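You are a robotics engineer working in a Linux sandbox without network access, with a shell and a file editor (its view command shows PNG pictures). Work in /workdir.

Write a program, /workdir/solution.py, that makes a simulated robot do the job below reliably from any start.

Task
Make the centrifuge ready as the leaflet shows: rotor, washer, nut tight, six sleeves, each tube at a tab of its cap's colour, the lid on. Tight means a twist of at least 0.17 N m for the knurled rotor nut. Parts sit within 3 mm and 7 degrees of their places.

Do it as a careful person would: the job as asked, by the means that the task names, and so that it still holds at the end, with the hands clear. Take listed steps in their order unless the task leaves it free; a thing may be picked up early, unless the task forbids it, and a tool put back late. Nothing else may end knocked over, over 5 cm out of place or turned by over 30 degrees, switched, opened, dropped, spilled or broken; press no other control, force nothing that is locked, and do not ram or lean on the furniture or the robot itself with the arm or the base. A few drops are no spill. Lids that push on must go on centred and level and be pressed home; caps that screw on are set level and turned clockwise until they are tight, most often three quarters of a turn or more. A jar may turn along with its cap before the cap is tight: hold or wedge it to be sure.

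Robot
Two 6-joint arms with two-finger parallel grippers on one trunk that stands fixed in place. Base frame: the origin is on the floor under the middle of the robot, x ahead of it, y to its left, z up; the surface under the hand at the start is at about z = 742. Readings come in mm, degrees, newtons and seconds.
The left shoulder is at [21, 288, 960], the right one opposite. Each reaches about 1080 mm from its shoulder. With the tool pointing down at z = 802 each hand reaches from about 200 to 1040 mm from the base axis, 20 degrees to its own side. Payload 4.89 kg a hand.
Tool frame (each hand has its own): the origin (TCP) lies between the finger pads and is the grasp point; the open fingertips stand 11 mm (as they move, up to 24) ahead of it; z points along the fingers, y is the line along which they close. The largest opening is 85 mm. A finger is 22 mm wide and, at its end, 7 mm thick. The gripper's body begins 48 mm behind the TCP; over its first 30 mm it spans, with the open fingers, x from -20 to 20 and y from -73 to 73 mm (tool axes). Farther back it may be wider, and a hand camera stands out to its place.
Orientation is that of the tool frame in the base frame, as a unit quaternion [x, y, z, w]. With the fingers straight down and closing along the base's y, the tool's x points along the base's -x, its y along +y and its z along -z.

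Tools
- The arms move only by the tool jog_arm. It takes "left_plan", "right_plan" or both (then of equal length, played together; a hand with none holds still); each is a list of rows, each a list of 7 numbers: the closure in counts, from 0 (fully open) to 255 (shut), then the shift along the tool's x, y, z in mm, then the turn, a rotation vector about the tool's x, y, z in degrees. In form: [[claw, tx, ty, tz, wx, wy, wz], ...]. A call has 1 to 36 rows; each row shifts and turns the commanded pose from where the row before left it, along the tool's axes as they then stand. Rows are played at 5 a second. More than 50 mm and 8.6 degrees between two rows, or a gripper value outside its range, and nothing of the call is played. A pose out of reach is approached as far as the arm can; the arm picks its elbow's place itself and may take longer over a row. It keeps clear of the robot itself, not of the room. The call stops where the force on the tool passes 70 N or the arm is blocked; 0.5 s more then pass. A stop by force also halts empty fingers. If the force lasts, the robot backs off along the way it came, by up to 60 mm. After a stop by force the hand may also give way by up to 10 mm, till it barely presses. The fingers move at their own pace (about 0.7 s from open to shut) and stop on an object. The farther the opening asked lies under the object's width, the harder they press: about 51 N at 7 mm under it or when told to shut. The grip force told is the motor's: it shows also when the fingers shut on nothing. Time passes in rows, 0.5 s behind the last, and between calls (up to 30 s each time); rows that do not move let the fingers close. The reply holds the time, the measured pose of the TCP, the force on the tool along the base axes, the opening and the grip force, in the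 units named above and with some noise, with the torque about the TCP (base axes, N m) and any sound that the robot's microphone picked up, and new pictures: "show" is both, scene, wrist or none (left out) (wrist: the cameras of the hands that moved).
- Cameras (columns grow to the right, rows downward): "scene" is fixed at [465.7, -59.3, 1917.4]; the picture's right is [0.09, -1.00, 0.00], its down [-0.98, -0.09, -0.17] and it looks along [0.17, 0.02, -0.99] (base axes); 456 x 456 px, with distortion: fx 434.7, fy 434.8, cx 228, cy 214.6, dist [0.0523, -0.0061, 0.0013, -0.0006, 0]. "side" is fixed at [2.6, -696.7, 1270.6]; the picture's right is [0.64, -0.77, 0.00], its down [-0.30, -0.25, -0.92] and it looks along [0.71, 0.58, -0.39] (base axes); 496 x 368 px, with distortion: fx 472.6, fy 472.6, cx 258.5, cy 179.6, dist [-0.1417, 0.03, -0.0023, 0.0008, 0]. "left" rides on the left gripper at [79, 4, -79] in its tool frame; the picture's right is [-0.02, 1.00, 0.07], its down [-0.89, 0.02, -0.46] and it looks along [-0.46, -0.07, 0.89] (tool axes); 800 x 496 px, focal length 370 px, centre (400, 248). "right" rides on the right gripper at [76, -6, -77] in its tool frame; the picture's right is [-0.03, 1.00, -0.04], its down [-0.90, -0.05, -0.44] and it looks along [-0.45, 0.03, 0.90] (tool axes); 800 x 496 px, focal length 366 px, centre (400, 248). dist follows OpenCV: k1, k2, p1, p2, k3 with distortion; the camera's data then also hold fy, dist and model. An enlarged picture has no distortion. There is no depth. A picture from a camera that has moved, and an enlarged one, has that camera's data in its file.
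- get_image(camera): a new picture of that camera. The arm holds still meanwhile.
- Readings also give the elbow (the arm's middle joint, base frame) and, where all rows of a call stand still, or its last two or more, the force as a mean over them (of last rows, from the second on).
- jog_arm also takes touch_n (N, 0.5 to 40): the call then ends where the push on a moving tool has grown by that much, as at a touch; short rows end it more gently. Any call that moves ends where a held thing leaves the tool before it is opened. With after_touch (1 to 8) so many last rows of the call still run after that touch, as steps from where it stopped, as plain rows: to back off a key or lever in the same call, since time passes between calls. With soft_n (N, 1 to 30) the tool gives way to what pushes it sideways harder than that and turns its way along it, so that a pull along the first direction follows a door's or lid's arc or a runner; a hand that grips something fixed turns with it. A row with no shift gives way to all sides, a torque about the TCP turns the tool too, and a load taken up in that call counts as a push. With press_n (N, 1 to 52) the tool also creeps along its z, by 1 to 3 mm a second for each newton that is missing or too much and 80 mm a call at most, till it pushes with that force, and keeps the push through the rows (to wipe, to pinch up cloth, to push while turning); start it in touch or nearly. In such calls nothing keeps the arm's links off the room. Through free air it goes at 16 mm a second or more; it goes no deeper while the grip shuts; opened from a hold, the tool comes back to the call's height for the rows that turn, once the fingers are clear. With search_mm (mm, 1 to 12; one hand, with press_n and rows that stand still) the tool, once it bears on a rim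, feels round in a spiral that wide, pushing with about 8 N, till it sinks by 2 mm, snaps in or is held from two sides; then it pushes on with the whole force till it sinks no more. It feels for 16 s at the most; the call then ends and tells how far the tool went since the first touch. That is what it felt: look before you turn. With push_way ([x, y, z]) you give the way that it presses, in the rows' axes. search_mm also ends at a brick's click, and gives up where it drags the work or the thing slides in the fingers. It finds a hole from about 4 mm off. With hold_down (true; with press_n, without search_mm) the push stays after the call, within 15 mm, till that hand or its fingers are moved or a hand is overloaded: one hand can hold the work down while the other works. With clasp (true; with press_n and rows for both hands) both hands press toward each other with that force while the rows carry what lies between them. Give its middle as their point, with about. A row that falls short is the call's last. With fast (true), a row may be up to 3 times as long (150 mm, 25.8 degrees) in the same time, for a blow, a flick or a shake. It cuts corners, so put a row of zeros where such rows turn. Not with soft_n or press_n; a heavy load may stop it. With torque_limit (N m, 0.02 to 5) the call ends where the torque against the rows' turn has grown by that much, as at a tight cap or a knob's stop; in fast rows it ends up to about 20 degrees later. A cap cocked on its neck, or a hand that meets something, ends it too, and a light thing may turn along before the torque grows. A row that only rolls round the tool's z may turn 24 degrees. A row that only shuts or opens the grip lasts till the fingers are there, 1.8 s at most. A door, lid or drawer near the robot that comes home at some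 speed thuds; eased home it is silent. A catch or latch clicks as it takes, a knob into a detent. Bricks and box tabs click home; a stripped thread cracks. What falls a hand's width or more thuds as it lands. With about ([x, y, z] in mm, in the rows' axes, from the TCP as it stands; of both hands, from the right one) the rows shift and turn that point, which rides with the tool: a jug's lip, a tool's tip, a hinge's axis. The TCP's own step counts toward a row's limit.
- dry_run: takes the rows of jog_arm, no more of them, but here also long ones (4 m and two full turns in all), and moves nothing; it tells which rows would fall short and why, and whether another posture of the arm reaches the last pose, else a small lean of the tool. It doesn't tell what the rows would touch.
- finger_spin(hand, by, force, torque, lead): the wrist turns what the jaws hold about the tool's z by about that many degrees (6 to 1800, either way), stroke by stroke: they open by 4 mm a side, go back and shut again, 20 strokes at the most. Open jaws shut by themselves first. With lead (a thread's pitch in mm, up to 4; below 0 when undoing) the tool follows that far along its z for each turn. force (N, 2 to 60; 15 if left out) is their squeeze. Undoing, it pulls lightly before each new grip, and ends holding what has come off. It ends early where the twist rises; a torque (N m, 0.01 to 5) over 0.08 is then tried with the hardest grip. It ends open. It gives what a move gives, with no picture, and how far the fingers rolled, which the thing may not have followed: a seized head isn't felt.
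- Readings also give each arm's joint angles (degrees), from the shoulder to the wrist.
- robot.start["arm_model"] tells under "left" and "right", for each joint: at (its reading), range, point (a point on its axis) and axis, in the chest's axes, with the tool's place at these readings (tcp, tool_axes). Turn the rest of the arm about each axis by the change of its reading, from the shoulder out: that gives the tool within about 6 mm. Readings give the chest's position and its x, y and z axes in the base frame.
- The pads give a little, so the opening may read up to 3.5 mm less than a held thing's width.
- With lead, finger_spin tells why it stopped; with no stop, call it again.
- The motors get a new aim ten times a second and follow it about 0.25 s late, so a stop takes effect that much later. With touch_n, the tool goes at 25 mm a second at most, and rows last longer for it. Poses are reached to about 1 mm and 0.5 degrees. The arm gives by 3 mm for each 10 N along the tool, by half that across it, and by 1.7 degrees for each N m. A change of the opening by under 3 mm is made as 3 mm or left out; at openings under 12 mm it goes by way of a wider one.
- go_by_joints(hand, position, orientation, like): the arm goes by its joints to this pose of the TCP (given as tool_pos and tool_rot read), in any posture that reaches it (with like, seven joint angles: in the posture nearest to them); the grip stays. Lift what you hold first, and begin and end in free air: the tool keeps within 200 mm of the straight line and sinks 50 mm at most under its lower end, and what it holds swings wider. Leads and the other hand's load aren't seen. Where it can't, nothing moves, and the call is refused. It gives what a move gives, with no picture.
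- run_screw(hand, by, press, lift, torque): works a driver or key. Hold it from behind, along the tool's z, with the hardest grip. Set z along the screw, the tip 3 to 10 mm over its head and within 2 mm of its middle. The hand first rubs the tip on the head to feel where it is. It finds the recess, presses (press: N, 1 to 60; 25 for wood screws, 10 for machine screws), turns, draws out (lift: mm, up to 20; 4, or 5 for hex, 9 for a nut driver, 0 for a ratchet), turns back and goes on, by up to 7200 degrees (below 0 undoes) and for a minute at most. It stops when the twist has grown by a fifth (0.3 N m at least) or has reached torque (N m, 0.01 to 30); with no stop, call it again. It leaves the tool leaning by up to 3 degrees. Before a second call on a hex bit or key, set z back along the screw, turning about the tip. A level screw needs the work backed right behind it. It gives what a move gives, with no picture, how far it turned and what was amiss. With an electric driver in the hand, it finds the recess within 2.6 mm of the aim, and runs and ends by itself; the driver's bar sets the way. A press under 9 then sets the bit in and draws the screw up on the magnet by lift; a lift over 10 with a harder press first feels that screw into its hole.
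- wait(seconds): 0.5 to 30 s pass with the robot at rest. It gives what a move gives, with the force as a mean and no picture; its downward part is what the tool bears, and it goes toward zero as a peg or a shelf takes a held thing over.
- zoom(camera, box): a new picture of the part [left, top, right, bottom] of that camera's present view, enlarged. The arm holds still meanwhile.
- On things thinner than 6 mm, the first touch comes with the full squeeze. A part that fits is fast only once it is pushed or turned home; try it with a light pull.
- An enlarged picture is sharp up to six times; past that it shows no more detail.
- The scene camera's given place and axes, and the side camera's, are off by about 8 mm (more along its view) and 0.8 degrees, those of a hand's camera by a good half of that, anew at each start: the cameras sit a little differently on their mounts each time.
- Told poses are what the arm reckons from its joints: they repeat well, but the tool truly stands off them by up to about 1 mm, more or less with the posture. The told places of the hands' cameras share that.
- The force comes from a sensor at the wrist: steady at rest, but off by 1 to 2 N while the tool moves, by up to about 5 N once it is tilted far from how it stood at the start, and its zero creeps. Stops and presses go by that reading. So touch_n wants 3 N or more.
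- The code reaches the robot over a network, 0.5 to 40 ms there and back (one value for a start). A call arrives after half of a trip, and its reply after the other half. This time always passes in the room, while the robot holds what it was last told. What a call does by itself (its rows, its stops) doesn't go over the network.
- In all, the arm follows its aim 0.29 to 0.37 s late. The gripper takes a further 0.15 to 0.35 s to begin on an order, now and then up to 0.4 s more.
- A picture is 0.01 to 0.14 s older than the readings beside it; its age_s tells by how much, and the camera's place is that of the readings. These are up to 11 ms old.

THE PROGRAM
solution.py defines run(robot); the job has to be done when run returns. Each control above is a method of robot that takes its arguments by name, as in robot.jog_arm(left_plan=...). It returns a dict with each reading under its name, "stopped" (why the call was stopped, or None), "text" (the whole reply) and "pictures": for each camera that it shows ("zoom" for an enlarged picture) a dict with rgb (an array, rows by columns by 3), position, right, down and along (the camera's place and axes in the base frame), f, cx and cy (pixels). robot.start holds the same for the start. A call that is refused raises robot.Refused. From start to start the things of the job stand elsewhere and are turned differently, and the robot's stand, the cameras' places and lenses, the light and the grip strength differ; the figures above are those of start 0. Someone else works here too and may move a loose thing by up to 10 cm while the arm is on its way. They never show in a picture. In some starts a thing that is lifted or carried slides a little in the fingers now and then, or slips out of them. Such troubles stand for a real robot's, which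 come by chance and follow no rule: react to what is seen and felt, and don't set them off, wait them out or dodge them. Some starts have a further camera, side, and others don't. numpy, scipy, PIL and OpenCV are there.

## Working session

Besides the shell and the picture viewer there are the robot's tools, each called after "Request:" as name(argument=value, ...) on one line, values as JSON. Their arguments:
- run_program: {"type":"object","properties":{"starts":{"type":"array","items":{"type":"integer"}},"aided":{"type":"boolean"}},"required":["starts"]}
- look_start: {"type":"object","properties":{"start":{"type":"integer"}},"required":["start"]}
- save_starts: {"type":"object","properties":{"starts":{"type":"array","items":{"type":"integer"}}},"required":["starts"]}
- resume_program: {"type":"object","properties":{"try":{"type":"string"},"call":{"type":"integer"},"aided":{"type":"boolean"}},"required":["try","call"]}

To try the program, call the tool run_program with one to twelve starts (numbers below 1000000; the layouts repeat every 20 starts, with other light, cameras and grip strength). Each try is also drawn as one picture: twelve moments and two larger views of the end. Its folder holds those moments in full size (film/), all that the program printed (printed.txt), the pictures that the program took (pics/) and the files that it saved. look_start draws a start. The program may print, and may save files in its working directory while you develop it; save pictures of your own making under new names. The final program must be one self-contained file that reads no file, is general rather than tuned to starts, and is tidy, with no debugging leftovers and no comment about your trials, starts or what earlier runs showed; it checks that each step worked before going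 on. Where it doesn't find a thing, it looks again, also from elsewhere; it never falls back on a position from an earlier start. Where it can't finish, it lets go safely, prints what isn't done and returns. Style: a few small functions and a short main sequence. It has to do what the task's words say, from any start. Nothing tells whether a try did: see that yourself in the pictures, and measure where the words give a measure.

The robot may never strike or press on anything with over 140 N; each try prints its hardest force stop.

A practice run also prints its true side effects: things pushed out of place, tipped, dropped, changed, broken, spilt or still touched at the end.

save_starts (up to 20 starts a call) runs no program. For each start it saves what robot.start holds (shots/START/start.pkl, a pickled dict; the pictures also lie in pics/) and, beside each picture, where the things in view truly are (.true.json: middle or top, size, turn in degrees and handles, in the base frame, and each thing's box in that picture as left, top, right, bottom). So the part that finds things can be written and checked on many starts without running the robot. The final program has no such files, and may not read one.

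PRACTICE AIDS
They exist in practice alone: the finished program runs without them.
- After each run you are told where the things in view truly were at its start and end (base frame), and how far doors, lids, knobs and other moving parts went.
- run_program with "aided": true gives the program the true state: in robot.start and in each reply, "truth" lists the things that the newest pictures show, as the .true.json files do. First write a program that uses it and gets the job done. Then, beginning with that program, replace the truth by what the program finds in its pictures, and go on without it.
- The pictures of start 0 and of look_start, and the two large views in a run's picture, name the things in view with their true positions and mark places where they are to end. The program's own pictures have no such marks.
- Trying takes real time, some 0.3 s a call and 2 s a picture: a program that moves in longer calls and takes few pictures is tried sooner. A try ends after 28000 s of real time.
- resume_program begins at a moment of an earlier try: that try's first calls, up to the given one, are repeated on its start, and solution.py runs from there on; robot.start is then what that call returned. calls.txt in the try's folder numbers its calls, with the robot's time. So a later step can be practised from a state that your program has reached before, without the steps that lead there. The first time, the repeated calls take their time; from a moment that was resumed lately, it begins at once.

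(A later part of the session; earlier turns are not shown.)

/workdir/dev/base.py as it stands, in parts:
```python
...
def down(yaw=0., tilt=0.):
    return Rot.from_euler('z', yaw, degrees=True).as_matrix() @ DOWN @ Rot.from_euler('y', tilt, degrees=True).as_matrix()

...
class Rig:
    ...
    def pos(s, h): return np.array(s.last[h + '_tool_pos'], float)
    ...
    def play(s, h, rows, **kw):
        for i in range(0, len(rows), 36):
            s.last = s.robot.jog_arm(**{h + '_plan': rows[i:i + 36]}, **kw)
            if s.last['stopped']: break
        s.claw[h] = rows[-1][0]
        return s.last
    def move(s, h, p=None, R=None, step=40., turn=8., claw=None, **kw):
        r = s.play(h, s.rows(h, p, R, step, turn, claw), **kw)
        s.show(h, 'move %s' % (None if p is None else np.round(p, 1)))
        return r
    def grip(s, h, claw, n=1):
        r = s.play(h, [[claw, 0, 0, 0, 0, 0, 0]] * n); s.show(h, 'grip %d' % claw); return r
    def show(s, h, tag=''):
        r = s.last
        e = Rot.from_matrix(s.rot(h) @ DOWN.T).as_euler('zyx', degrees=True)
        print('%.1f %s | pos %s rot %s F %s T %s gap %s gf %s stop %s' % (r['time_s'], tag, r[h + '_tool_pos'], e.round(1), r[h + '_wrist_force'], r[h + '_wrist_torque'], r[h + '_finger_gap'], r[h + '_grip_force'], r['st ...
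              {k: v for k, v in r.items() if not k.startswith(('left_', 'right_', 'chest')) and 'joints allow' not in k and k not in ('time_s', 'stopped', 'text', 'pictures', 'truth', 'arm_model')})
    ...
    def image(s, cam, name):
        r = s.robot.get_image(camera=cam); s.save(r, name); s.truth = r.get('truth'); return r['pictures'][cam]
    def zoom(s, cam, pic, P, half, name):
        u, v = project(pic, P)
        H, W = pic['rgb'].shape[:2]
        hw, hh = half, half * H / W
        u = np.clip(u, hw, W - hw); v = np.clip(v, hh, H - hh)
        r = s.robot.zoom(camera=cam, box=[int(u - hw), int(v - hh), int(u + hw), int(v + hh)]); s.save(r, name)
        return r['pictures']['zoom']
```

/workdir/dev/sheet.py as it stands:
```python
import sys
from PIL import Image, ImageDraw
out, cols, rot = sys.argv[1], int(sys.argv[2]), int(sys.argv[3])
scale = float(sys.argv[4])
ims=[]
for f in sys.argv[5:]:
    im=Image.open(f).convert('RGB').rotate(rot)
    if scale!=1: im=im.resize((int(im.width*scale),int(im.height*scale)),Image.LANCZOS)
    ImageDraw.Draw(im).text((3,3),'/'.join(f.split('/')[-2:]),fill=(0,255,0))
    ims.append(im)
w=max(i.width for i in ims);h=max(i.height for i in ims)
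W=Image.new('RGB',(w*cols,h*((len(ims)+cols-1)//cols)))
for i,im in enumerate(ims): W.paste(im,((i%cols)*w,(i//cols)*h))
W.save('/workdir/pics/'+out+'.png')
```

View /workdir/pics/a1.png

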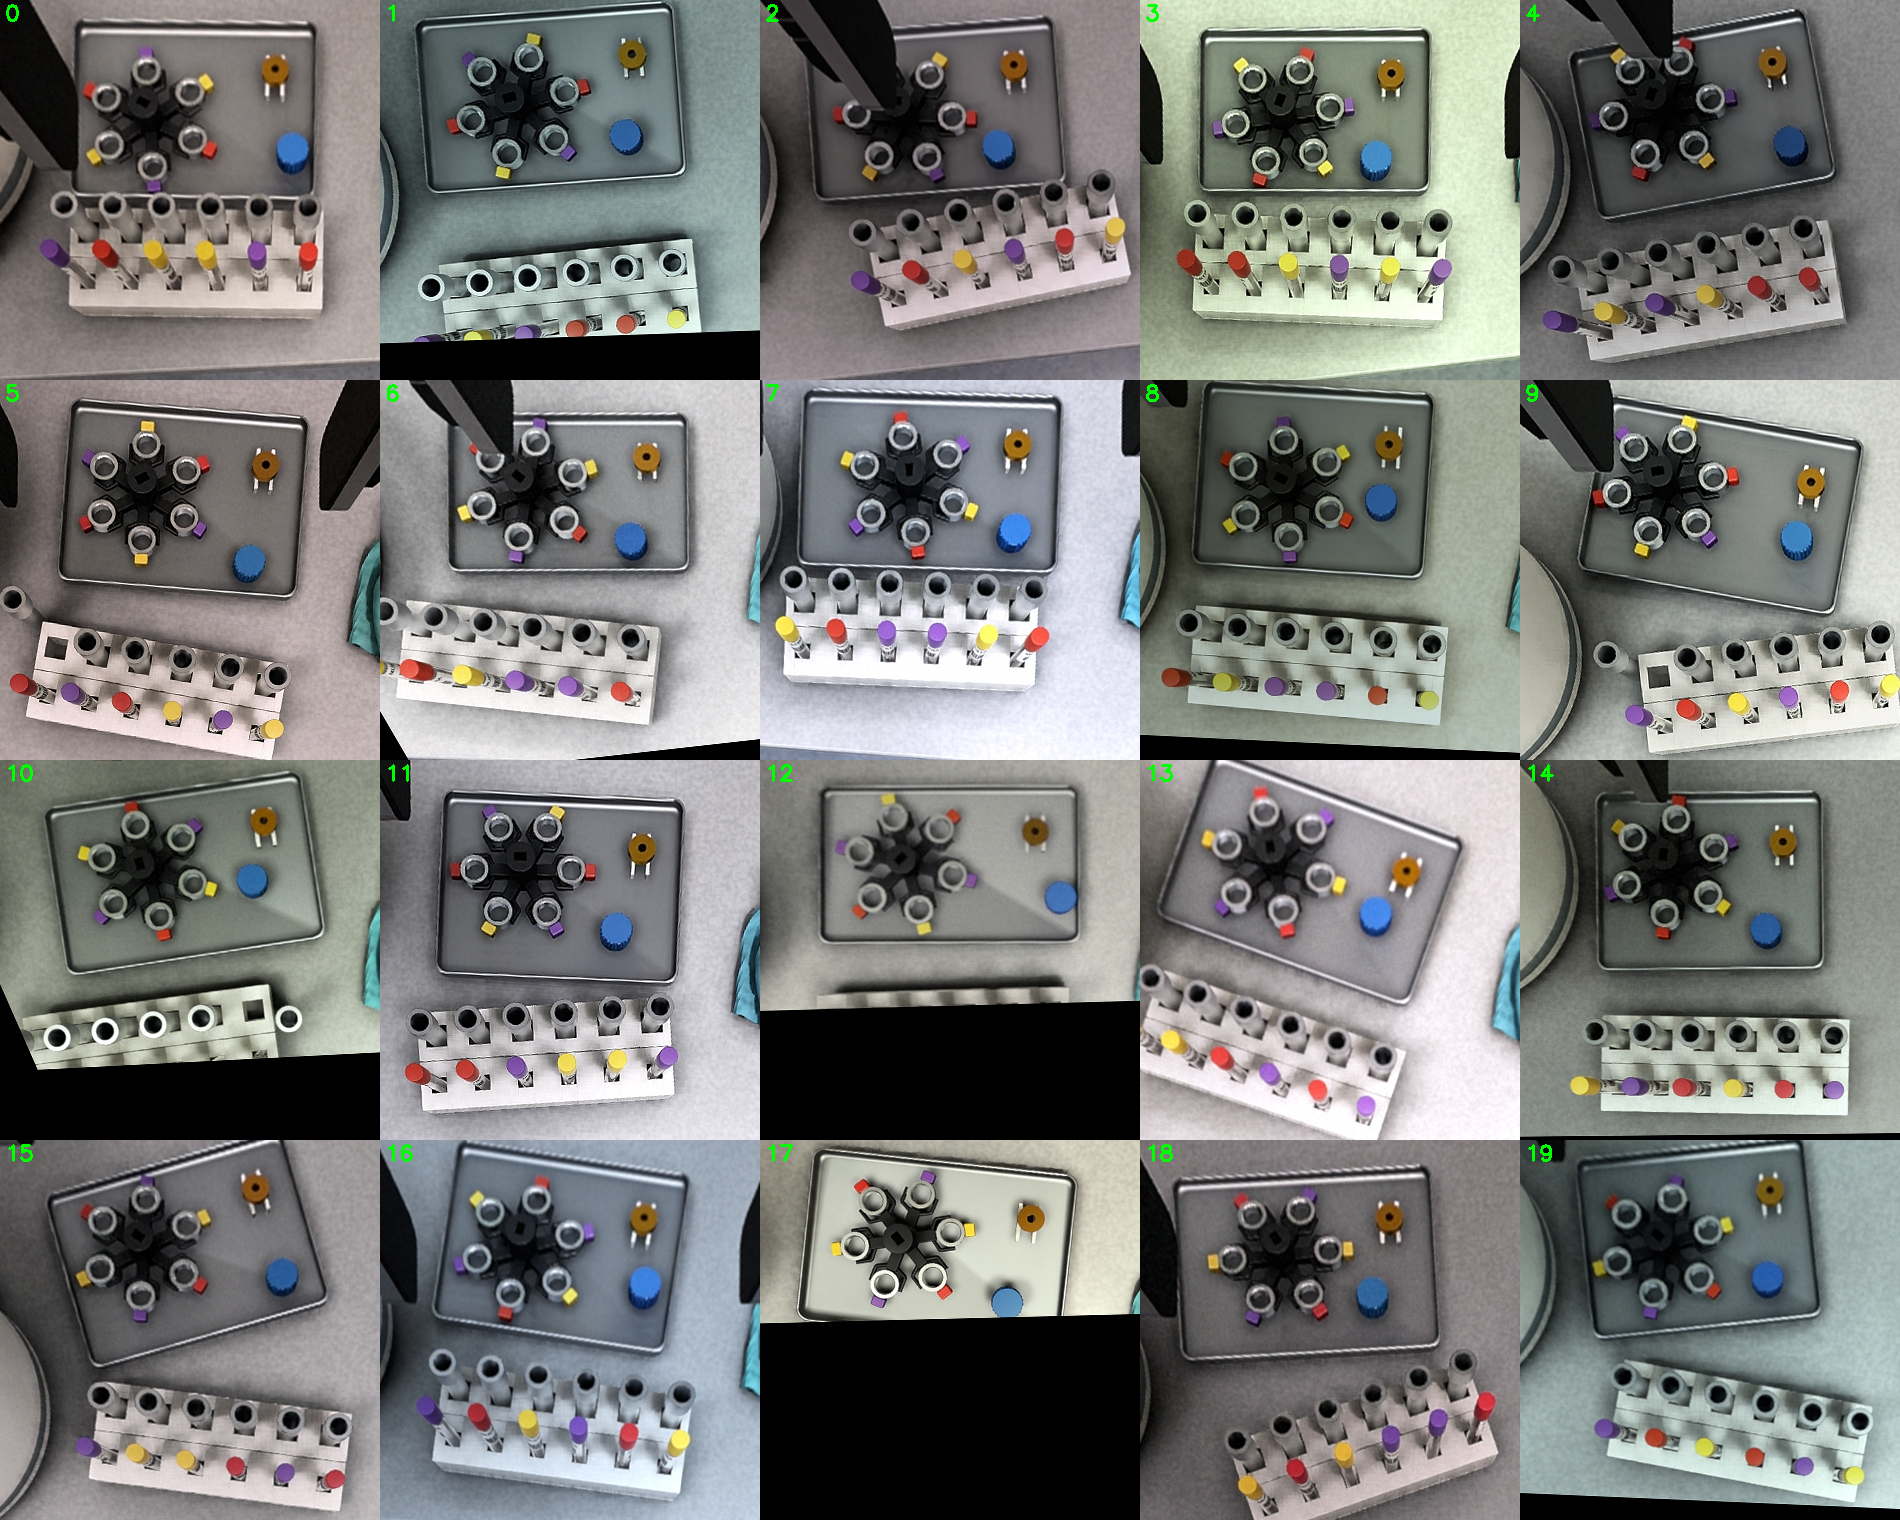

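```bash
cd /workdir; cat > dev/e4.py <<'E'
def run(robot):
    g = Rig(robot); h = 'right'
    def tr(name):
        r = robot.get_image(camera='scene')
        print('   TRUTH', [(t['centre'], t['yaw'], t['tilt'], t['foot_top_z']) for t in r['truth'] if name in t['name'] and (t['centre'][2] > 800 or 'lid' in name)])
    def cl(gap): return int(round(255 * (1 - gap / 85.3)))
    def txt(): print('   TEXT', [l for l in g.last['text'].split('\n') if not l.startswith(('left_', 'right_', 'chest', 'time'))])
    def go(p, R=None, **kw):
        g.move(h, p, R, **kw)
    def fine(p, R):
        g.move(h, p, R)
        if np.linalg.norm((g.pos(h) - p)[:2]) > .45: g.move(h, p, R)
    def shot(name, P, half):
        pic = g.image(h, name); g.zoom(h, pic, P, half, name)
    Z = np.array([0, 0, 1.])
    t0 = time.time()
    g.claw[h] = cl(48)
    S = np.array([772.35, -45.05, 893.5]); N = np.array([744.25, -448.1, 765.1])
    R = down(-3)
    fine(N + 15.5 * Z, R); g.grip(h, 255); go(N + 190 * Z, R)
    R = down(170)
    go(S + 80 * Z, down(90))
    fine(S + (8 + 35.5) * Z, R); txt(); shot('nhover', S + 15 * Z, 150)
    go(S + (-10 + 35.5) * Z, R, step=1.5, touch_n=4); txt(); shot('ntouch', S + 15 * Z, 150)
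    g.grip(h, cl(44)); shot('nloose', S + 15 * Z, 150)
    g.play(h, [[cl(44), 0, 0, 7, 0, 0, 0]])
    for i in range(12):
        g.grip(h, 255)
        g.play(h, [[255, 0, 0, 1.25 * 23 / 360, 0, 0, 23]] * 14, torque_limit=0.12); g.show(h, 'turn'); txt()
        if g.last['stopped']: break
        g.play(h, [[cl(44), 0, 0, 0, 0, 0, 0]] + [[cl(44), 0, 0, 0, 0, 0, -23]] * 14); g.show(h, 'back')
        if i % 3 == 0: shot('nspin%d' % i, S, 150)
    g.last = robot.finger_spin(hand=h, by=180, force=40, torque=0.28, lead=1.25); g.show(h, 'spin'); txt()
    shot('ntight', S, 150)
    print(time.time() - t0)
    R = down(0)
    go(g.pos(h) + 50 * Z); go(S + 80 * Z, R); shot('ndone', S, 200)
    ring = lambda k: S + [50 * np.cos(np.radians(-78 + 60 * k)), 50 * np.sin(np.radians(-78 + 60 * k)), -36]
    for k, P in [(0, [656.05, -330.95, 813.6]), (1, [656.6, -287.95, 813.6]), (4, [655.5, -373.95, 813.6])]:
        P = np.array(P)
        go(P + 150 * Z, R, claw=cl(34)); go(P + 70 * Z, R); shot('slook%d' % k, P, 120); fine(P + 9.5 * Z, R); g.grip(h, 255); go(P + 175 * Z, R); shot('scarry%d' % k, P + 130 * Z, 200)
        go(ring(k) + 135 * Z, R); fine(ring(k) + (77.5 + 6) * Z + [0, k * .3, 0], R); shot('shover%d' % k, ring(k) + 35 * Z, 200); tr('sleeve')
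        go(ring(k) + (9.5 + 15) * Z + [0, k * .3, 0], R, step=5, touch_n=8); tr('sleeve')
        g.grip(h, cl(34)); go(ring(k) + 110 * Z, R); shot('sin%d' % k, ring(k), 200); tr('sleeve')
    for k, P in [(0, [607.6, -287.4, 833.6]), (1, [607.05, -330.4, 833.6])]:
        P = np.array(P)
        go(P + 130 * Z, R, claw=cl(28)); go(P + 70 * Z, R); shot('tlook%d' % k, P, 120); fine(P + 9.5 * Z, R); g.grip(h, cl(13)); go(P + 175 * Z, R); shot('tcarry%d' % k, P + 130 * Z, 200)
        go(ring(k) + 150 * Z, R); fine(ring(k) + (97.5 + 6 + 18) * Z, R); shot('thover%d' % k, ring(k) + 55 * Z, 200); tr('sample')
        go(ring(k) + (9.5 + 15 + 18) * Z, R, step=5, touch_n=5); tr('sample')
        g.grip(h, cl(28)); go(ring(k) + 120 * Z, R); shot('tin%d' % k, ring(k), 200); tr('sample')
    go([550, -400, 1020], R)
    h = 'left'; L = np.array([708, 308, 826.])
    for i, (yaw, tilt, dist) in enumerate([(0, 0, 300), (0, -25, 200), (90, 0, 200), (-90, 0, 200), (0, 0, 160)]):
        R = down(yaw, tilt)
        p = L - R @ (np.array([77, 0, -77]) + dist * np.array([-0.45, 0, 0.893]))
        go(p, R); g.grip(h, 0); shot('lid%d' % i, L - 10 * Z, 100)
    go(L + 50 * Z, R, claw=cl(50)); fine(L + 4.5 * Z, R); g.grip(h, 255); go(L + 175 * Z, R); shot('lidcarry', L + 160 * Z, 200); tr('lid')
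    fine(S + (84 + 4.5 + 10) * Z, R); shot('lidhover', S + 80 * Z, 200); tr('lid')
    go(S + 60 * Z, R, step=2, touch_n=15); txt(); tr('lid')
    g.grip(h, cl(60)); tr('lid'); go(S + 200 * Z, R); g.image(h, 'lidon')
    print(time.time() - t0)
E
cat dev/base.py dev/e4.py > solution.py
```

```text
(no output)
```

Request:
resume_program(try="004_start0", call=48, aided=true)

```text
start 0: the program ran to its end; ended at 282 s after 199 calls; force stops 0; side effects: none; picture: runs/005_start0/film.png
truly, at the start (base frame, mm): benchtop centrifuge middle [765.0, -45.0, 818.0], turned -78.0 degrees; six-armed rotor middle [783.0, -300.0, 761.0], turned -116.0 degrees; rotor washer middle [832.0, -430.0, 757.0], turned -93.0 degrees; tube sleeve middle [657.0, -244.0, 780.0], turned 109.0 degrees; red-capped sample tube middle [608.0, -287.0, 790.0], turned 178.0 degrees; tube sleeve middle [656.0, -287.0, 780.0], turned -67.0 degrees; yellow-capped sample tube middle [606.0, -373.0, 790.0], turned 133.0 degrees; tube sleeve middle [656.0, -330.0, 780.0], turned 2.0 degrees; purple-capped sample tube middle [608.0, -244.0, 790.0], turned 155.0 degrees; tube sleeve middle [655.0, -373.0, 780.0], turned -45.0 degrees; red-capped sample tube middle [605.0, -459.0, 790.0], turned 36.0 degrees; tube sleeve middle [655.0, -416.0, 780.0], turned 173.0 degrees; yellow-capped sample tube middle [607.0, -330.0, 790.0], turned 33.0 degrees; tube sleeve middle [654.0, -459.0, 780.0], turned 73.0 degrees; purple-capped sample tube middle [606.0, -416.0, 790.0], turned -85.0 degrees; domed centrifuge lid middle [708.0, 308.0, 784.0], turned -90.0 degrees
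truly, at the end (base frame, mm): benchtop centrifuge middle [765.0, -45.0, 818.0], turned -78.0 degrees; six-armed rotor middle [772.0, -44.0, 861.0], turned -79.0 degrees; rotor washer middle [771.0, -43.0, 878.0], turned -94.0 degrees; tube sleeve middle [657.0, -244.0, 780.0], turned 109.0 degrees; red-capped sample tube middle [781.0, -93.0, 858.0], turned 178.0 degrees; tube sleeve middle [820.0, -60.0, 838.0], turned -72.0 degrees; yellow-capped sample tube middle [606.0, -373.0, 790.0], turned 133.0 degrees; tube sleeve middle [781.0, -93.0, 838.0], turned 0.0 degrees; purple-capped sample tube middle [608.0, -244.0, 790.0], turned 155.0 degrees; tube sleeve middle [724.0, -28.0, 838.0], turned -43.0 degrees; red-capped sample tube middle [605.0, -459.0, 790.0], turned 36.0 degrees; tube sleeve middle [655.0, -416.0, 780.0], turned 173.0 degrees; yellow-capped sample tube middle [820.0, -61.0, 858.0], turned 33.0 degrees; tube sleeve middle [654.0, -459.0, 780.0], turned 73.0 degrees; purple-capped sample tube middle [606.0, -416.0, 790.0], turned -85.0 degrees; domed centrifuge lid middle [772.0, -46.0, 911.0], turned -90.0 degrees
, 295.3, 926.8] rot [90.   0.  -0.5] F [-0.1, -0.6, 0.2] T [0.07, 0.0, 0.0] gap 85.3 gf 0.0 stop None {}
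257.7 move [708.  321.  927.6] | pos [708.4, 320.6, 927.1] rot [-90.3   0.2   0. ] F [0.1, -0.5, -0.3] T [0.07, 0.02, 0.01] gap 85.3 gf 0.0 stop None {}
258.6 grip 0 | pos [708.4, 320.6, 927.0] rot [-90.2   0.2   0.1] F [-0.1, -0.5, -0.3] T [0.07, -0.02, 0.01] gap 85.3 gf 0.1 stop None {}
261.7 move [713.  308.  891.9] | pos [712.8, 307.9, 892.2] rot [ 0.  -0.2  0.3] F [-0.7, 0.5, -0.1] T [-0.07, -0.09, 0.01] gap 85.3 gf 0.0 stop None {}
262.5 grip 0 | pos [712.7, 308.0, 892.3] rot [-0.1 -0.2  0.3] F [-0.6, 0.1, 0.1] T [-0.02, -0.08, 0.02] gap 85.3 gf 0.0 stop None {}
264.1 move [708. 308. 876.] | pos [708.4, 308.6, 876.4] rot [-0.1 -0.3 -0.2] F [-0.3, -0.8, 0.9] T [0.12, -0.05, 0.02] gap 49.3 gf 0.0 stop None {}
265.1 move [708.  308.  830.5] | pos [707.8, 307.8, 830.2] rot [-0.1  0.3 -0.3] F [-0.3, -0.3, 0.4] T [0.04, -0.05, 0.01] gap 49.3 gf 0.1 stop None {}
267.2 grip 255 | pos [707.6, 308.1, 830.3] rot [ 0.   0.2 -0.1] F [-0.7, -0.4, 0.2] T [0.52, -0.19, 0.1] gap 33.8 gf 50.1 stop None {}
268.9 move [ 708.  308. 1001.] | pos [708.6, 307.2, 1000.5] rot [ 0.1  0.3 -0.1] F [-0.4, -1.1, -5.3] T [0.14, -0.06, -0.01] gap 33.8 gf 49.8 stop None {}
   TRUTH [([708.0, 307.0, 954.0], -90.0, 0, [912.0, 996.0])]
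272.3 move [772.4 -45.  992. ] | pos [773.2, -43.6, 991.4] rot [ 0.2 -0.1  0.1] F [-0.3, -0.1, -4.8] T [0.0, -0.04, 0.0] gap 33.8 gf 49.7 stop None {}
274.0 move [772.4 -45.  992. ] | pos [771.8, -45.8, 991.7] rot [ 0.2 -0.1  0.1] F [-0.4, -0.3, -4.8] T [0.03, -0.05, 0.0] gap 33.8 gf 49.5 stop None {}
   TRUTH [([772.0, -46.0, 945.0], -90.0, 0, [902.0, 988.0])]
278.8 move [772.4 -45.  953.5] | pos [772.4, -45.4, 957.4] rot [-0.3  0.  -0. ] F [-0.5, 4.2, 2.8] T [0.32, 0.13, 0.06] gap 33.8 gf 50.7 stop None {}
   TEXT ["left joints allow a turn about the tool's z of: [190.0, -150.0]"]
   TRUTH [([772.0, -46.0, 911.0], -90.0, 0, [869.0, 953.0])]
280.9 grip 76 | pos [772.4, -45.4, 957.4] rot [-0.3  0.  -0. ] F [0.1, -0.5, -0.3] T [0.07, 0.02, 0.01] gap 60.1 gf 0.0 stop None {}
   TRUTH [([772.0, -46.0, 911.0], -90.0, 0, [869.0, 953.0])]
282.4 move [ 772.4  -45.  1093.5] | pos [770.8, -45.0, 1068.6] rot [-0.  -0.1 -0.3] F [-0.3, -0.3, -0.3] T [0.03, -0.03, 0.0] gap 60.1 gf 0.0 stop None {'left hand out of reach, approached as far as the arm can': 'row 4 (row 4: joint 3 at its end (1 is at the shoulder); short by 20.0 mm and 0.0 degrees)'}
366.4579813480377
```

```bash
cd /workdir; d=$(ls -d runs/* | tail -1); sed 's/stop None//; s/ rot \[[^]]*\]//; s/{}//' $d/printed.txt | cut -c1-230 | grep -v 'back |' | head -120
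```

```text
49.0 move [ 744.2 -448.1  780.6] | pos [743.1, -448.0, 781.0] F [-0.5, -0.4, 0.2] T [0.06, -0.08, 0.0] gap 47.2 gf 0.0  
49.9 move [ 744.2 -448.1  780.6] | pos [745.1, -448.1, 780.1] F [-0.2, -0.6, 0.4] T [0.08, -0.03, 0.0] gap 47.2 gf 0.0  
51.8 grip 255 | pos [745.1, -448.1, 780.2] F [-0.1, -0.6, 0.5] T [0.08, -0.02, -0.01] gap 31.7 gf 50.9  
53.4 move [ 744.2 -448.1  955.1] | pos [743.9, -448.1, 955.4] F [-0.4, -0.8, -0.6] T [0.12, -0.07, -0.01] gap 31.7 gf 50.2  
57.3 move [772.4 -45.  973.5] | pos [772.8, -45.7, 974.9] F [0.3, -0.8, -0.7] T [0.12, 0.04, -0.01] gap 31.7 gf 50.6  
61.1 move [772.4 -45.  937. ] | pos [772.4, -44.3, 938.1] F [-0.1, -0.9, 0.0] T [0.12, -0.02, 0.0] gap 31.7 gf 50.7  
61.9 move [772.4 -45.  937. ] | pos [772.6, -45.2, 937.4] F [-0.3, 0.1, -0.6] T [0.0, -0.04, -0.01] gap 31.7 gf 50.6  
   TEXT ["right joints allow a turn about the tool's z of: [320.0, -20.0]"]
64.9 move [772.4 -45.  919. ] | pos [772.3, -45.0, 922.7] F [-0.3, -0.4, 0.5] T [0.07, -0.04, 0.01] gap 31.7 gf 50.8 stop stopped in row 12 (right hand): the force on the tool changed by as much as was asked; the commanded pose no
   TEXT ["right joints allow a turn about the tool's z of: [320.0, -20.0]", "stopped in row 12 (right hand): the force on the tool changed by as much as was asked; the commanded pose now lies on the row's line, as far along as the
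66.3 grip 123 | pos [772.3, -44.9, 922.7] F [-0.4, -0.4, 0.3] T [0.06, -0.06, 0.0] gap 44.3 gf 0.1  
68.6 grip 255 | pos [772.4, -44.9, 915.9] F [-0.6, -1.1, 0.1] T [0.02, -0.09, 0.01] gap 31.7 gf 50.6  
72.1 turn | pos [772.5, -44.6, 914.7] F [0.3, -0.8, 0.3] T [0.06, 0.02, 0.02] gap 31.7 gf 50.7  
   TEXT ["right joints allow a turn about the tool's z of: [0.0, -340.0]"]
77.7 grip 255 | pos [772.6, -44.8, 914.9] F [-0.6, 0.0, -0.4] T [-0.02, -0.08, 0.0] gap 31.3 gf 50.8  
81.5 turn | pos [772.6, -44.7, 913.7] F [-0.6, -1.3, 2.3] T [0.17, -0.11, 0.02] gap 31.3 gf 51.3  
   TEXT ["right joints allow a turn about the tool's z of: [0.0, -340.0]"]
87.5 grip 255 | pos [772.0, -44.9, 913.2] F [-0.6, -0.7, -0.1] T [-0.12, -0.06, 0.01] gap 31.7 gf 51.2  
90.9 turn | pos [772.1, -45.2, 912.1] F [0.1, 0.2, 3.2] T [-0.06, -0.04, 0.02] gap 31.7 gf 50.7  
   TEXT ["right joints allow a turn about the tool's z of: [0.0, -340.0]"]
96.8 grip 255 | pos [772.3, -45.0, 912.0] F [-0.3, -1.9, 0.7] T [-0.02, -0.02, 0.0] gap 32.0 gf 50.5  
100.7 turn | pos [772.2, -44.8, 910.9] F [-0.2, -0.2, 3.1] T [0.01, -0.03, 0.02] gap 32.0 gf 51.0  
   TEXT ["right joints allow a turn about the tool's z of: [0.0, -340.0]"]
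106.0 grip 255 | pos [772.5, -44.9, 910.0] F [-1.1, -1.1, 0.7] T [-0.06, -0.17, 0.0] gap 31.3 gf 50.7  
110.3 turn | pos [772.8, -44.6, 909.0] F [-0.1, -1.0, 0.2] T [0.08, -0.03, 0.03] gap 31.3 gf 51.3  
   TEXT ["right joints allow a turn about the tool's z of: [0.0, -340.0]"]
116.0 grip 255 | pos [772.6, -44.8, 908.8] F [0.2, 0.4, -0.4] T [0.02, -0.02, -0.03] gap 31.3 gf 51.1  
119.8 turn | pos [772.4, -44.9, 907.8] F [-0.3, -0.8, 0.2] T [0.07, -0.08, 0.03] gap 31.3 gf 50.3  
   TEXT ["right joints allow a turn about the tool's z of: [0.0, -340.0]"]
126.0 grip 255 | pos [772.3, -44.9, 907.8] F [-0.3, 0.3, -0.2] T [-0.11, -0.06, -0.02] gap 32.0 gf 51.0  
128.8 turn | pos [772.0, -44.6, 906.2] F [-0.7, 0.3, -0.2] T [0.07, -0.08, -0.05] gap 31.3 gf 50.8 stop stopped in row 12 (right hand): the torque grew by the amount asked; the commanded pose is now the measured one {'stopped in r
   TEXT ["right joints allow a turn about the tool's z of: [100.0, -240.0]", 'stopped in row 12 (right hand): the torque grew by the amount asked; the commanded pose is now the measured one']
143.2 spin | pos [772.2, -44.9, 906.1] F [-0.6, 0.1, -0.2] T [-0.02, -0.08, -0.01] gap 46.8 gf 0.1 stop the twist at the wrist rose to the torque asked for {'fingers rolled': 8.0, 'strokes': 2}
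   TEXT ['fingers rolled: 8.0', 'strokes: 2', 'stopped: the twist at the wrist rose to the torque asked for']
168.8076877593994
145.0 move [772.2 -44.9 956.1] | pos [772.1, -44.8, 956.4] F [-0.2, -0.4, 0.0] T [0.04, -0.04, -0.02] gap 0.0 gf 40.5  
147.7 move [772.4 -45.  973.5] | pos [772.3, -44.5, 973.4] F [-0.1, -0.2, 0.0] T [0.02, -0.03, 0.0] gap 0.0 gf 40.9  
150.0 move [ 656.  -331.   963.6] | pos [655.0, -331.3, 962.7] F [0.3, -0.3, -0.1] T [0.05, 0.07, 0.0] gap 33.8 gf 0.0  
151.0 move [ 656.  -331.   883.6] | pos [655.8, -331.5, 883.1] F [-1.0, -0.7, 0.4] T [0.1, -0.15, 0.0] gap 33.8 gf 0.0  
152.2 move [ 656.  -331.   823.1] | pos [656.4, -330.2, 823.4] F [-0.6, -1.0, 0.7] T [0.15, -0.1, 0.01] gap 33.8 gf 0.0  
153.0 move [ 656.  -331.   823.1] | pos [656.3, -330.9, 823.5] F [-0.2, 0.7, -0.3] T [-0.09, -0.03, 0.01] gap 33.8 gf 0.1  
154.4 grip 255 | pos [656.3, -330.9, 823.4] F [-0.2, 0.5, -0.3] T [-0.08, -0.04, 0.01] gap 24.5 gf 51.2  
156.1 move [ 656.  -331.   988.6] | pos [656.2, -331.0, 987.9] F [-0.6, -0.6, -0.4] T [0.08, -0.09, -0.02] gap 24.5 gf 51.0  
159.1 move [782.7 -94.  992.5] | pos [781.6, -94.5, 992.5] F [-0.6, -0.6, -0.1] T [0.08, -0.1, 0.0] gap 24.5 gf 50.6  
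161.1 move [782.7 -94.  941. ] | pos [782.9, -93.4, 941.0] F [-0.4, -0.1, 0.0] T [0.02, -0.07, 0.0] gap 24.5 gf 50.7  
161.9 move [782.7 -94.  941. ] | pos [783.1, -94.1, 940.9] F [-0.2, -1.0, -0.5] T [0.14, -0.03, 0.0] gap 24.5 gf 50.0  
   TRUTH [([782.0, -93.0, 897.0], 2.0, 1, [863.0, 931.0])]
165.1 move [782.7 -94.  882. ] | pos [783.2, -94.2, 882.7] F [-0.4, -0.4, 0.0] T [0.07, -0.05, 0.01] gap 24.5 gf 50.5  
   TRUTH [([782.0, -93.0, 839.0], 2.0, 1, [804.0, 873.0])]
166.3 grip 153 | pos [783.6, -95.1, 883.4] F [0.1, -3.2, 2.0] T [0.13, -0.02, 0.0] gap 33.8 gf 0.0  
167.6 move [782.7 -94.  967.5] | pos [782.1, -91.9, 966.5] F [-0.8, -0.4, 0.1] T [0.06, -0.11, 0.0] gap 34.6 gf 0.1  
   TRUTH [([783.0, -93.0, 838.0], 1.0, 0, [804.0, 872.0])]
169.7 move [ 656.6 -288.   963.6] | pos [655.9, -288.1, 964.7] F [-0.7, -0.6, -0.4] T [0.09, -0.09, -0.01] gap 34.6 gf 0.0  
170.9 move [ 656.6 -288.   883.6] | pos [657.4, -287.9, 883.8] F [-1.0, -0.5, 0.2] T [0.07, -0.15, 0.01] gap 34.6 gf 0.0  
172.1 move [ 656.6 -288.   823.1] | pos [656.5, -287.8, 822.8] F [-0.6, -0.4, 0.1] T [0.05, -0.08, 0.0] gap 34.6 gf 0.0  
173.3 grip 255 | pos [656.3, -287.8, 822.8] F [-0.2, -0.1, 0.5] T [0.04, -0.03, 0.01] gap 24.8 gf 50.4  
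174.9 move [ 656.6 -288.   988.6] | pos [656.1, -287.7, 988.7] F [-0.8, -0.3, -1.0] T [0.04, -0.12, 0.0] gap 24.8 gf 50.5  
177.4 move [819.9 -60.5 992.5] | pos [820.3, -59.3, 993.1] F [-0.2, -1.2, -0.7] T [0.15, -0.04, 0.01] gap 24.8 gf 50.7  
178.4 move [819.9 -60.2 941. ] | pos [819.6, -61.4, 940.6] F [-0.7, -0.2, -0.8] T [0.03, -0.08, 0.02] gap 24.8 gf 51.3  
179.3 move [819.9 -60.2 941. ] | pos [819.8, -59.3, 940.9] F [-0.4, -0.8, -0.2] T [0.11, -0.06, 0.02] gap 24.8 gf 50.6  
   TRUTH [([820.0, -58.0, 898.0], -69.0, 1, [864.0, 932.0]), ([783.0, -93.0, 838.0], 1.0, 0, [804.0, 872.0])]
182.4 move [819.9 -60.2 882. ] | pos [820.3, -61.1, 882.6] F [-0.5, -0.4, 0.0] T [0.04, -0.03, -0.01] gap 24.8 gf 51.1  
   TRUTH [([820.0, -60.0, 840.0], -68.0, 1, [805.0, 874.0]), ([782.0, -94.0, 838.0], 0.0, 0, [804.0, 872.0])]
183.7 grip 153 | pos [820.4, -61.1, 882.6] F [-0.5, -0.4, 0.2] T [0.03, -0.05, 0.0] gap 34.6 gf 0.1  
184.9 move [819.9 -60.5 967.5] | pos [818.7, -61.3, 967.2] F [0.1, 0.1, 0.3] T [-0.02, 0.02, 0.0] gap 34.6 gf 0.0  
   TRUTH [([820.0, -60.0, 838.0], -71.0, 0, [804.0, 872.0]), ([782.0, -93.0, 838.0], 0.0, 0, [804.0, 872.0])]
187.4 move [ 655.5 -374.   963.6] | pos [656.2, -373.0, 964.1] F [-0.9, 0.0, -0.2] T [-0.01, -0.14, 0.0] gap 34.6 gf 0.1  
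188.7 move [ 655.5 -374.   883.6] | pos [655.3, -374.3, 883.5] F [-0.4, 0.2, 0.0] T [-0.04, -0.05, 0.01] gap 34.6 gf 0.0  
189.8 move [ 655.5 -374.   823.1] | pos [655.0, -373.5, 823.5] F [-0.2, -0.8, -0.2] T [0.12, -0.03, 0.0] gap 34.6 gf 0.1  
190.7 move [ 655.5 -374.   823.1] | pos [655.3, -374.4, 823.4] F [0.0, -0.4, -0.3] T [0.05, 0.0, 0.01] gap 34.6 gf 0.0  
192.1 grip 255 | pos [655.2, -374.2, 822.4] F [0.3, -1.5, 0.1] T [0.17, 0.04, 0.0] gap 25.2 gf 50.8  
193.8 move [ 655.5 -374.   988.6] | pos [656.0, -373.5, 989.3] F [-0.3, 0.4, -1.1] T [-0.05, -0.05, -0.01] gap 25.2 gf 50.6  
196.3 move [724.8 -29.6 992.5] | pos [725.2, -29.0, 990.3] F [-0.9, -1.0, -0.9] T [0.14, -0.14, 0.0] gap 25.2 gf 51.0  
197.3 move [724.8 -28.4 941. ] | pos [724.9, -29.0, 941.2] F [-0.2, 0.2, -0.8] T [-0.03, -0.03, 0.01] gap 25.2 gf 50.6  
198.2 move [724.8 -28.4 941. ] | pos [725.0, -28.2, 941.0] F [-0.7, -0.2, -0.7] T [0.03, -0.11, 0.0] gap 25.2 gf 50.7  
   TRUTH [([820.0, -60.0, 838.0], -71.0, 0, [804.0, 872.0]), ([782.0, -93.0, 838.0], 0.0, 0, [804.0, 872.0]), ([725.0, -27.0, 898.0], -45.0, 0, [864.0, 932.0])]
201.3 move [724.8 -28.4 882. ] | pos [724.9, -28.2, 881.7] F [-0.8, -0.8, 0.1] T [0.11, -0.11, 0.0] gap 25.2 gf 50.5  
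   TRUTH [([820.0, -61.0, 838.0], -72.0, 0, [804.0, 872.0]), ([781.0, -94.0, 838.0], -1.0, 0, [804.0, 872.0]), ([725.0, -27.0, 839.0], -45.0, 0, [805.0, 873.0])]
202.6 grip 153 | pos [724.9, -28.3, 881.7] F [-0.5, -0.6, 0.0] T [0.09, -0.05, 0.02] gap 33.8 gf 0.2  
203.8 move [724.8 -29.6 967.5] | pos [724.2, -29.4, 968.1] F [-0.4, -0.6, -0.3] T [0.08, -0.06, -0.01] gap 33.8 gf 0.0  
   TRUTH [([820.0, -61.0, 838.0], -72.0, 0, [804.0, 872.0]), ([781.0, -94.0, 838.0], -1.0, 0, [804.0, 872.0]), ([725.0, -27.0, 838.0], -43.0, 0, [804.0, 872.0])]
206.2 move [ 607.6 -287.4  963.6] | pos [608.1, -287.8, 964.1] F [-0.5, 0.0, -0.1] T [0.0, -0.04, -0.02] gap 28.1 gf 0.0  
207.2 move [ 607.6 -287.4  903.6] | pos [607.2, -287.4, 903.6] F [-0.1, -0.4, 0.1] T [0.05, -0.02, 0.01] gap 28.1 gf 0.0  
208.3 move [ 607.6 -287.4  843.1] | pos [608.2, -287.5, 843.3] F [-0.1, -0.9, -0.5] T [0.12, -0.02, 0.02] gap 28.1 gf 0.1  
209.2 move [ 607.6 -287.4  843.1] | pos [608.0, -287.6, 843.2] F [0.0, -0.9, 0.6] T [0.13, -0.01, 0.02] gap 28.1 gf 0.1  
210.4 grip 216 | pos [607.8, -287.5, 843.2] F [-0.4, -0.3, 0.1] T [0.04, -0.05, 0.01] gap 15.8 gf 18.1  
212.1 move [ 607.6 -287.4 1008.6] | pos [607.7, -288.1, 1008.4] F [-0.5, -0.3, -0.7] T [0.05, -0.09, -0.02] gap 15.8 gf 19.0  
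214.4 move [ 782.7  -94.  1007.5] | pos [781.8, -93.2, 1007.0] F [-0.4, -0.7, 0.4] T [0.09, -0.08, -0.01] gap 15.8 gf 18.2  
215.2 move [782.7 -94.  979. ] | pos [783.8, -93.9, 979.7] F [-1.2, -0.8, 0.3] T [0.11, -0.18, 0.01] gap 15.8 gf 18.4  
216.1 move [782.7 -94.  979. ] | pos [782.7, -94.6, 978.7] F [-0.2, 0.0, 0.1] T [-0.02, -0.02, 0.0] gap 15.8 gf 17.9  
   TRUTH [([782.0, -94.0, 925.0], 178.0, 0, [881.0, 970.0])]
219.9 move [782.7 -94.  900. ] | pos [782.4, -94.3, 910.2] F [-0.2, 0.3, 0.6] T [-0.03, -0.1, -0.01] gap 15.8 gf 18.6 stop stopped in row 16 (right hand): the force on the tool changed by as much as was asked; the commanded pose n
   TRUTH [([782.0, -93.0, 857.0], 178.0, 0, [813.0, 901.0])]
221.2 grip 171 | pos [782.4, -94.3, 910.1] F [-0.5, 0.2, -0.7] T [-0.04, -0.07, 0.0] gap 28.1 gf 0.1  
222.2 move [782.7 -94.  977.5] | pos [782.6, -94.0, 977.6] F [-0.4, -0.4, -0.6] T [0.06, -0.07, -0.01] gap 28.1 gf 0.0  
   TRUTH [([781.0, -93.0, 858.0], 178.0, 0, [814.0, 902.0])]
224.7 move [ 607.  -330.4  963.6] | pos [607.9, -331.2, 965.0] F [-0.2, -0.1, -0.4] T [0.01, -0.03, 0.0] gap 27.7 gf 0.1  
225.8 move [ 607.  -330.4  903.6] | pos [607.0, -330.3, 903.3] F [-1.0, -1.0, 0.0] T [0.14, -0.12, 0.0] gap 27.7 gf 0.1  
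226.9 move [ 607.  -330.4  843.1] | pos [607.5, -330.5, 843.1] F [-0.1, -0.2, -0.1] T [0.04, -0.02, 0.02] gap 27.7 gf 0.0  
227.8 move [ 607.  -330.4  843.1] | pos [607.4, -330.5, 843.3] F [-0.2, -0.2, -0.1] T [0.04, -0.04, 0.02] gap 27.7 gf 0.0  
229.0 grip 216 | pos [607.1, -330.4, 843.5] F [0.0, -1.1, 0.1] T [0.16, 0.0, 0.0] gap 15.8 gf 18.9  
230.7 move [ 607.  -330.4 1008.6] | pos [607.2, -329.6, 1008.8] F [-1.4, -0.6, -0.6] T [0.08, -0.2, -0.02] gap 15.8 gf 19.0  
233.3 move [ 819.9  -60.5 1007.5] | pos [818.5, -60.2, 1006.6] F [-0.2, -0.5, 0.2] T [0.07, -0.05, 0.0] gap 15.8 gf 19.4  
234.2 move [819.9 -60.5 979. ] | pos [820.3, -60.3, 979.7] F [-0.5, -0.8, -0.1] T [0.11, -0.07, 0.01] gap 15.8 gf 18.5  
   TRUTH [([781.0, -93.0, 858.0], 178.0, 0, [814.0, 902.0]), ([820.0, -59.0, 926.0], 33.0, 0, [882.0, 970.0])]
237.9 move [819.9 -60.5 900. ] | pos [820.0, -60.7, 910.7] F [-0.4, -0.6, 0.7] T [0.13, -0.09, 0.0] gap 15.8 gf 18.4 stop stopped in row 16 (right hand): the force on the tool changed by as much as was asked; the commanded pose no
   TRUTH [([782.0, -94.0, 857.0], 178.0, 1, [813.0, 902.0]), ([820.0, -60.0, 857.0], 33.0, 1, [813.0, 901.0])]
239.2 grip 171 | pos [820.0, -60.7, 910.6] F [-0.5, -0.7, -0.3] T [0.09, -0.06, 0.0] gap 27.7 gf 0.2  
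240.3 move [819.9 -60.5 977.5] | pos [820.4, -60.4, 977.3] F [-0.7, -0.2, -0.7] T [0.02, -0.09, -0.02] gap 27.7 gf 0.1  
   TRUTH [([781.0, -93.0, 858.0], 178.0, 0, [814.0, 902.0]), ([820.0, -61.0, 858.0], 33.0, 0, [814.0, 902.0])]
243.3 move [ 550 -400 1020] | pos [551.0, -401.7, 1021.1] F [-0.3, -0.4, -0.2] T [0.06, -0.04, -0.01] gap 27.7 gf 0.1  
245.2 move [ 650.   308.  1016.9] | pos [650.0, 308.2, 1016.8] F [0.4, -0.6, 0.0] T [0.07, 0.07, 0.01] gap 85.3 gf 0.1  
246.0 grip 0 | pos [650.0, 308.3, 1016.8] F [0.1, -0.6, 0.2] T [0.07, 0.02, 0.01] gap 85.3 gf 0.1  
247.6 move [653.3 308.  912.6] | pos [653.3, 308.1, 912.9] F [-0.7, 0.8, 1.0] T [-0.09, -0.03, -0.07] gap 85.3 gf 0.0  
248.4 grip 0 | pos [653.3, 308.1, 913.0] F [-0.5, 0.6, 1.1] T [-0.07, 0.01, -0.06] gap 85.3 gf 0.2  
251.5 move [708.  295.  927.6] | pos [707.7, 295.1, 926.8] F [-0.2, -0.6, 0.3] T [0.07, -0.03, 0.0] gap 85.3 gf 0.0  
252.4 grip 0 | pos [707.6, 295.3, 926.8] F [-0.1, -0.6, 0.2] T [0.07, 0.0, 0.0] gap 85.3 gf 0.0  
257.7 move [708.  321.  927.6] | pos [708.4, 320.6, 927.1] F [0.1, -0.5, -0.3] T [0.07, 0.02, 0.01] gap 85.3 gf 0.0  
258.6 grip 0 | pos [708.4, 320.6, 927.0] F [-0.1, -0.5, -0.3] T [0.07, -0.02, 0.01] gap 85.3 gf 0.1  
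261.7 move [713.  308.  891.9] | pos [712.8, 307.9, 892.2] F [-0.7, 0.5, -0.1] T [-0.07, -0.09, 0.01] gap 85.3 gf 0.0  
```

```bash
cd /workdir/runs/005_start0; python3 ../../dev/sheet.py a1 3 180 0.7 ndone_zoom.png slook0_right.png shover0_right.png shover0_zoom.png sin4_zoom.png tlook0_right.png thover0_zoom.png tin1_right.png tin1_zoom.png; python3 ../../dev/sheet.py a2 3 180 0.7 lid0_left.png lid1_left.png lid1_zoom.png lid2_left.png lid3_zoom.png lidhover_left.png lidon_left.png
```

```text
(no output)
```

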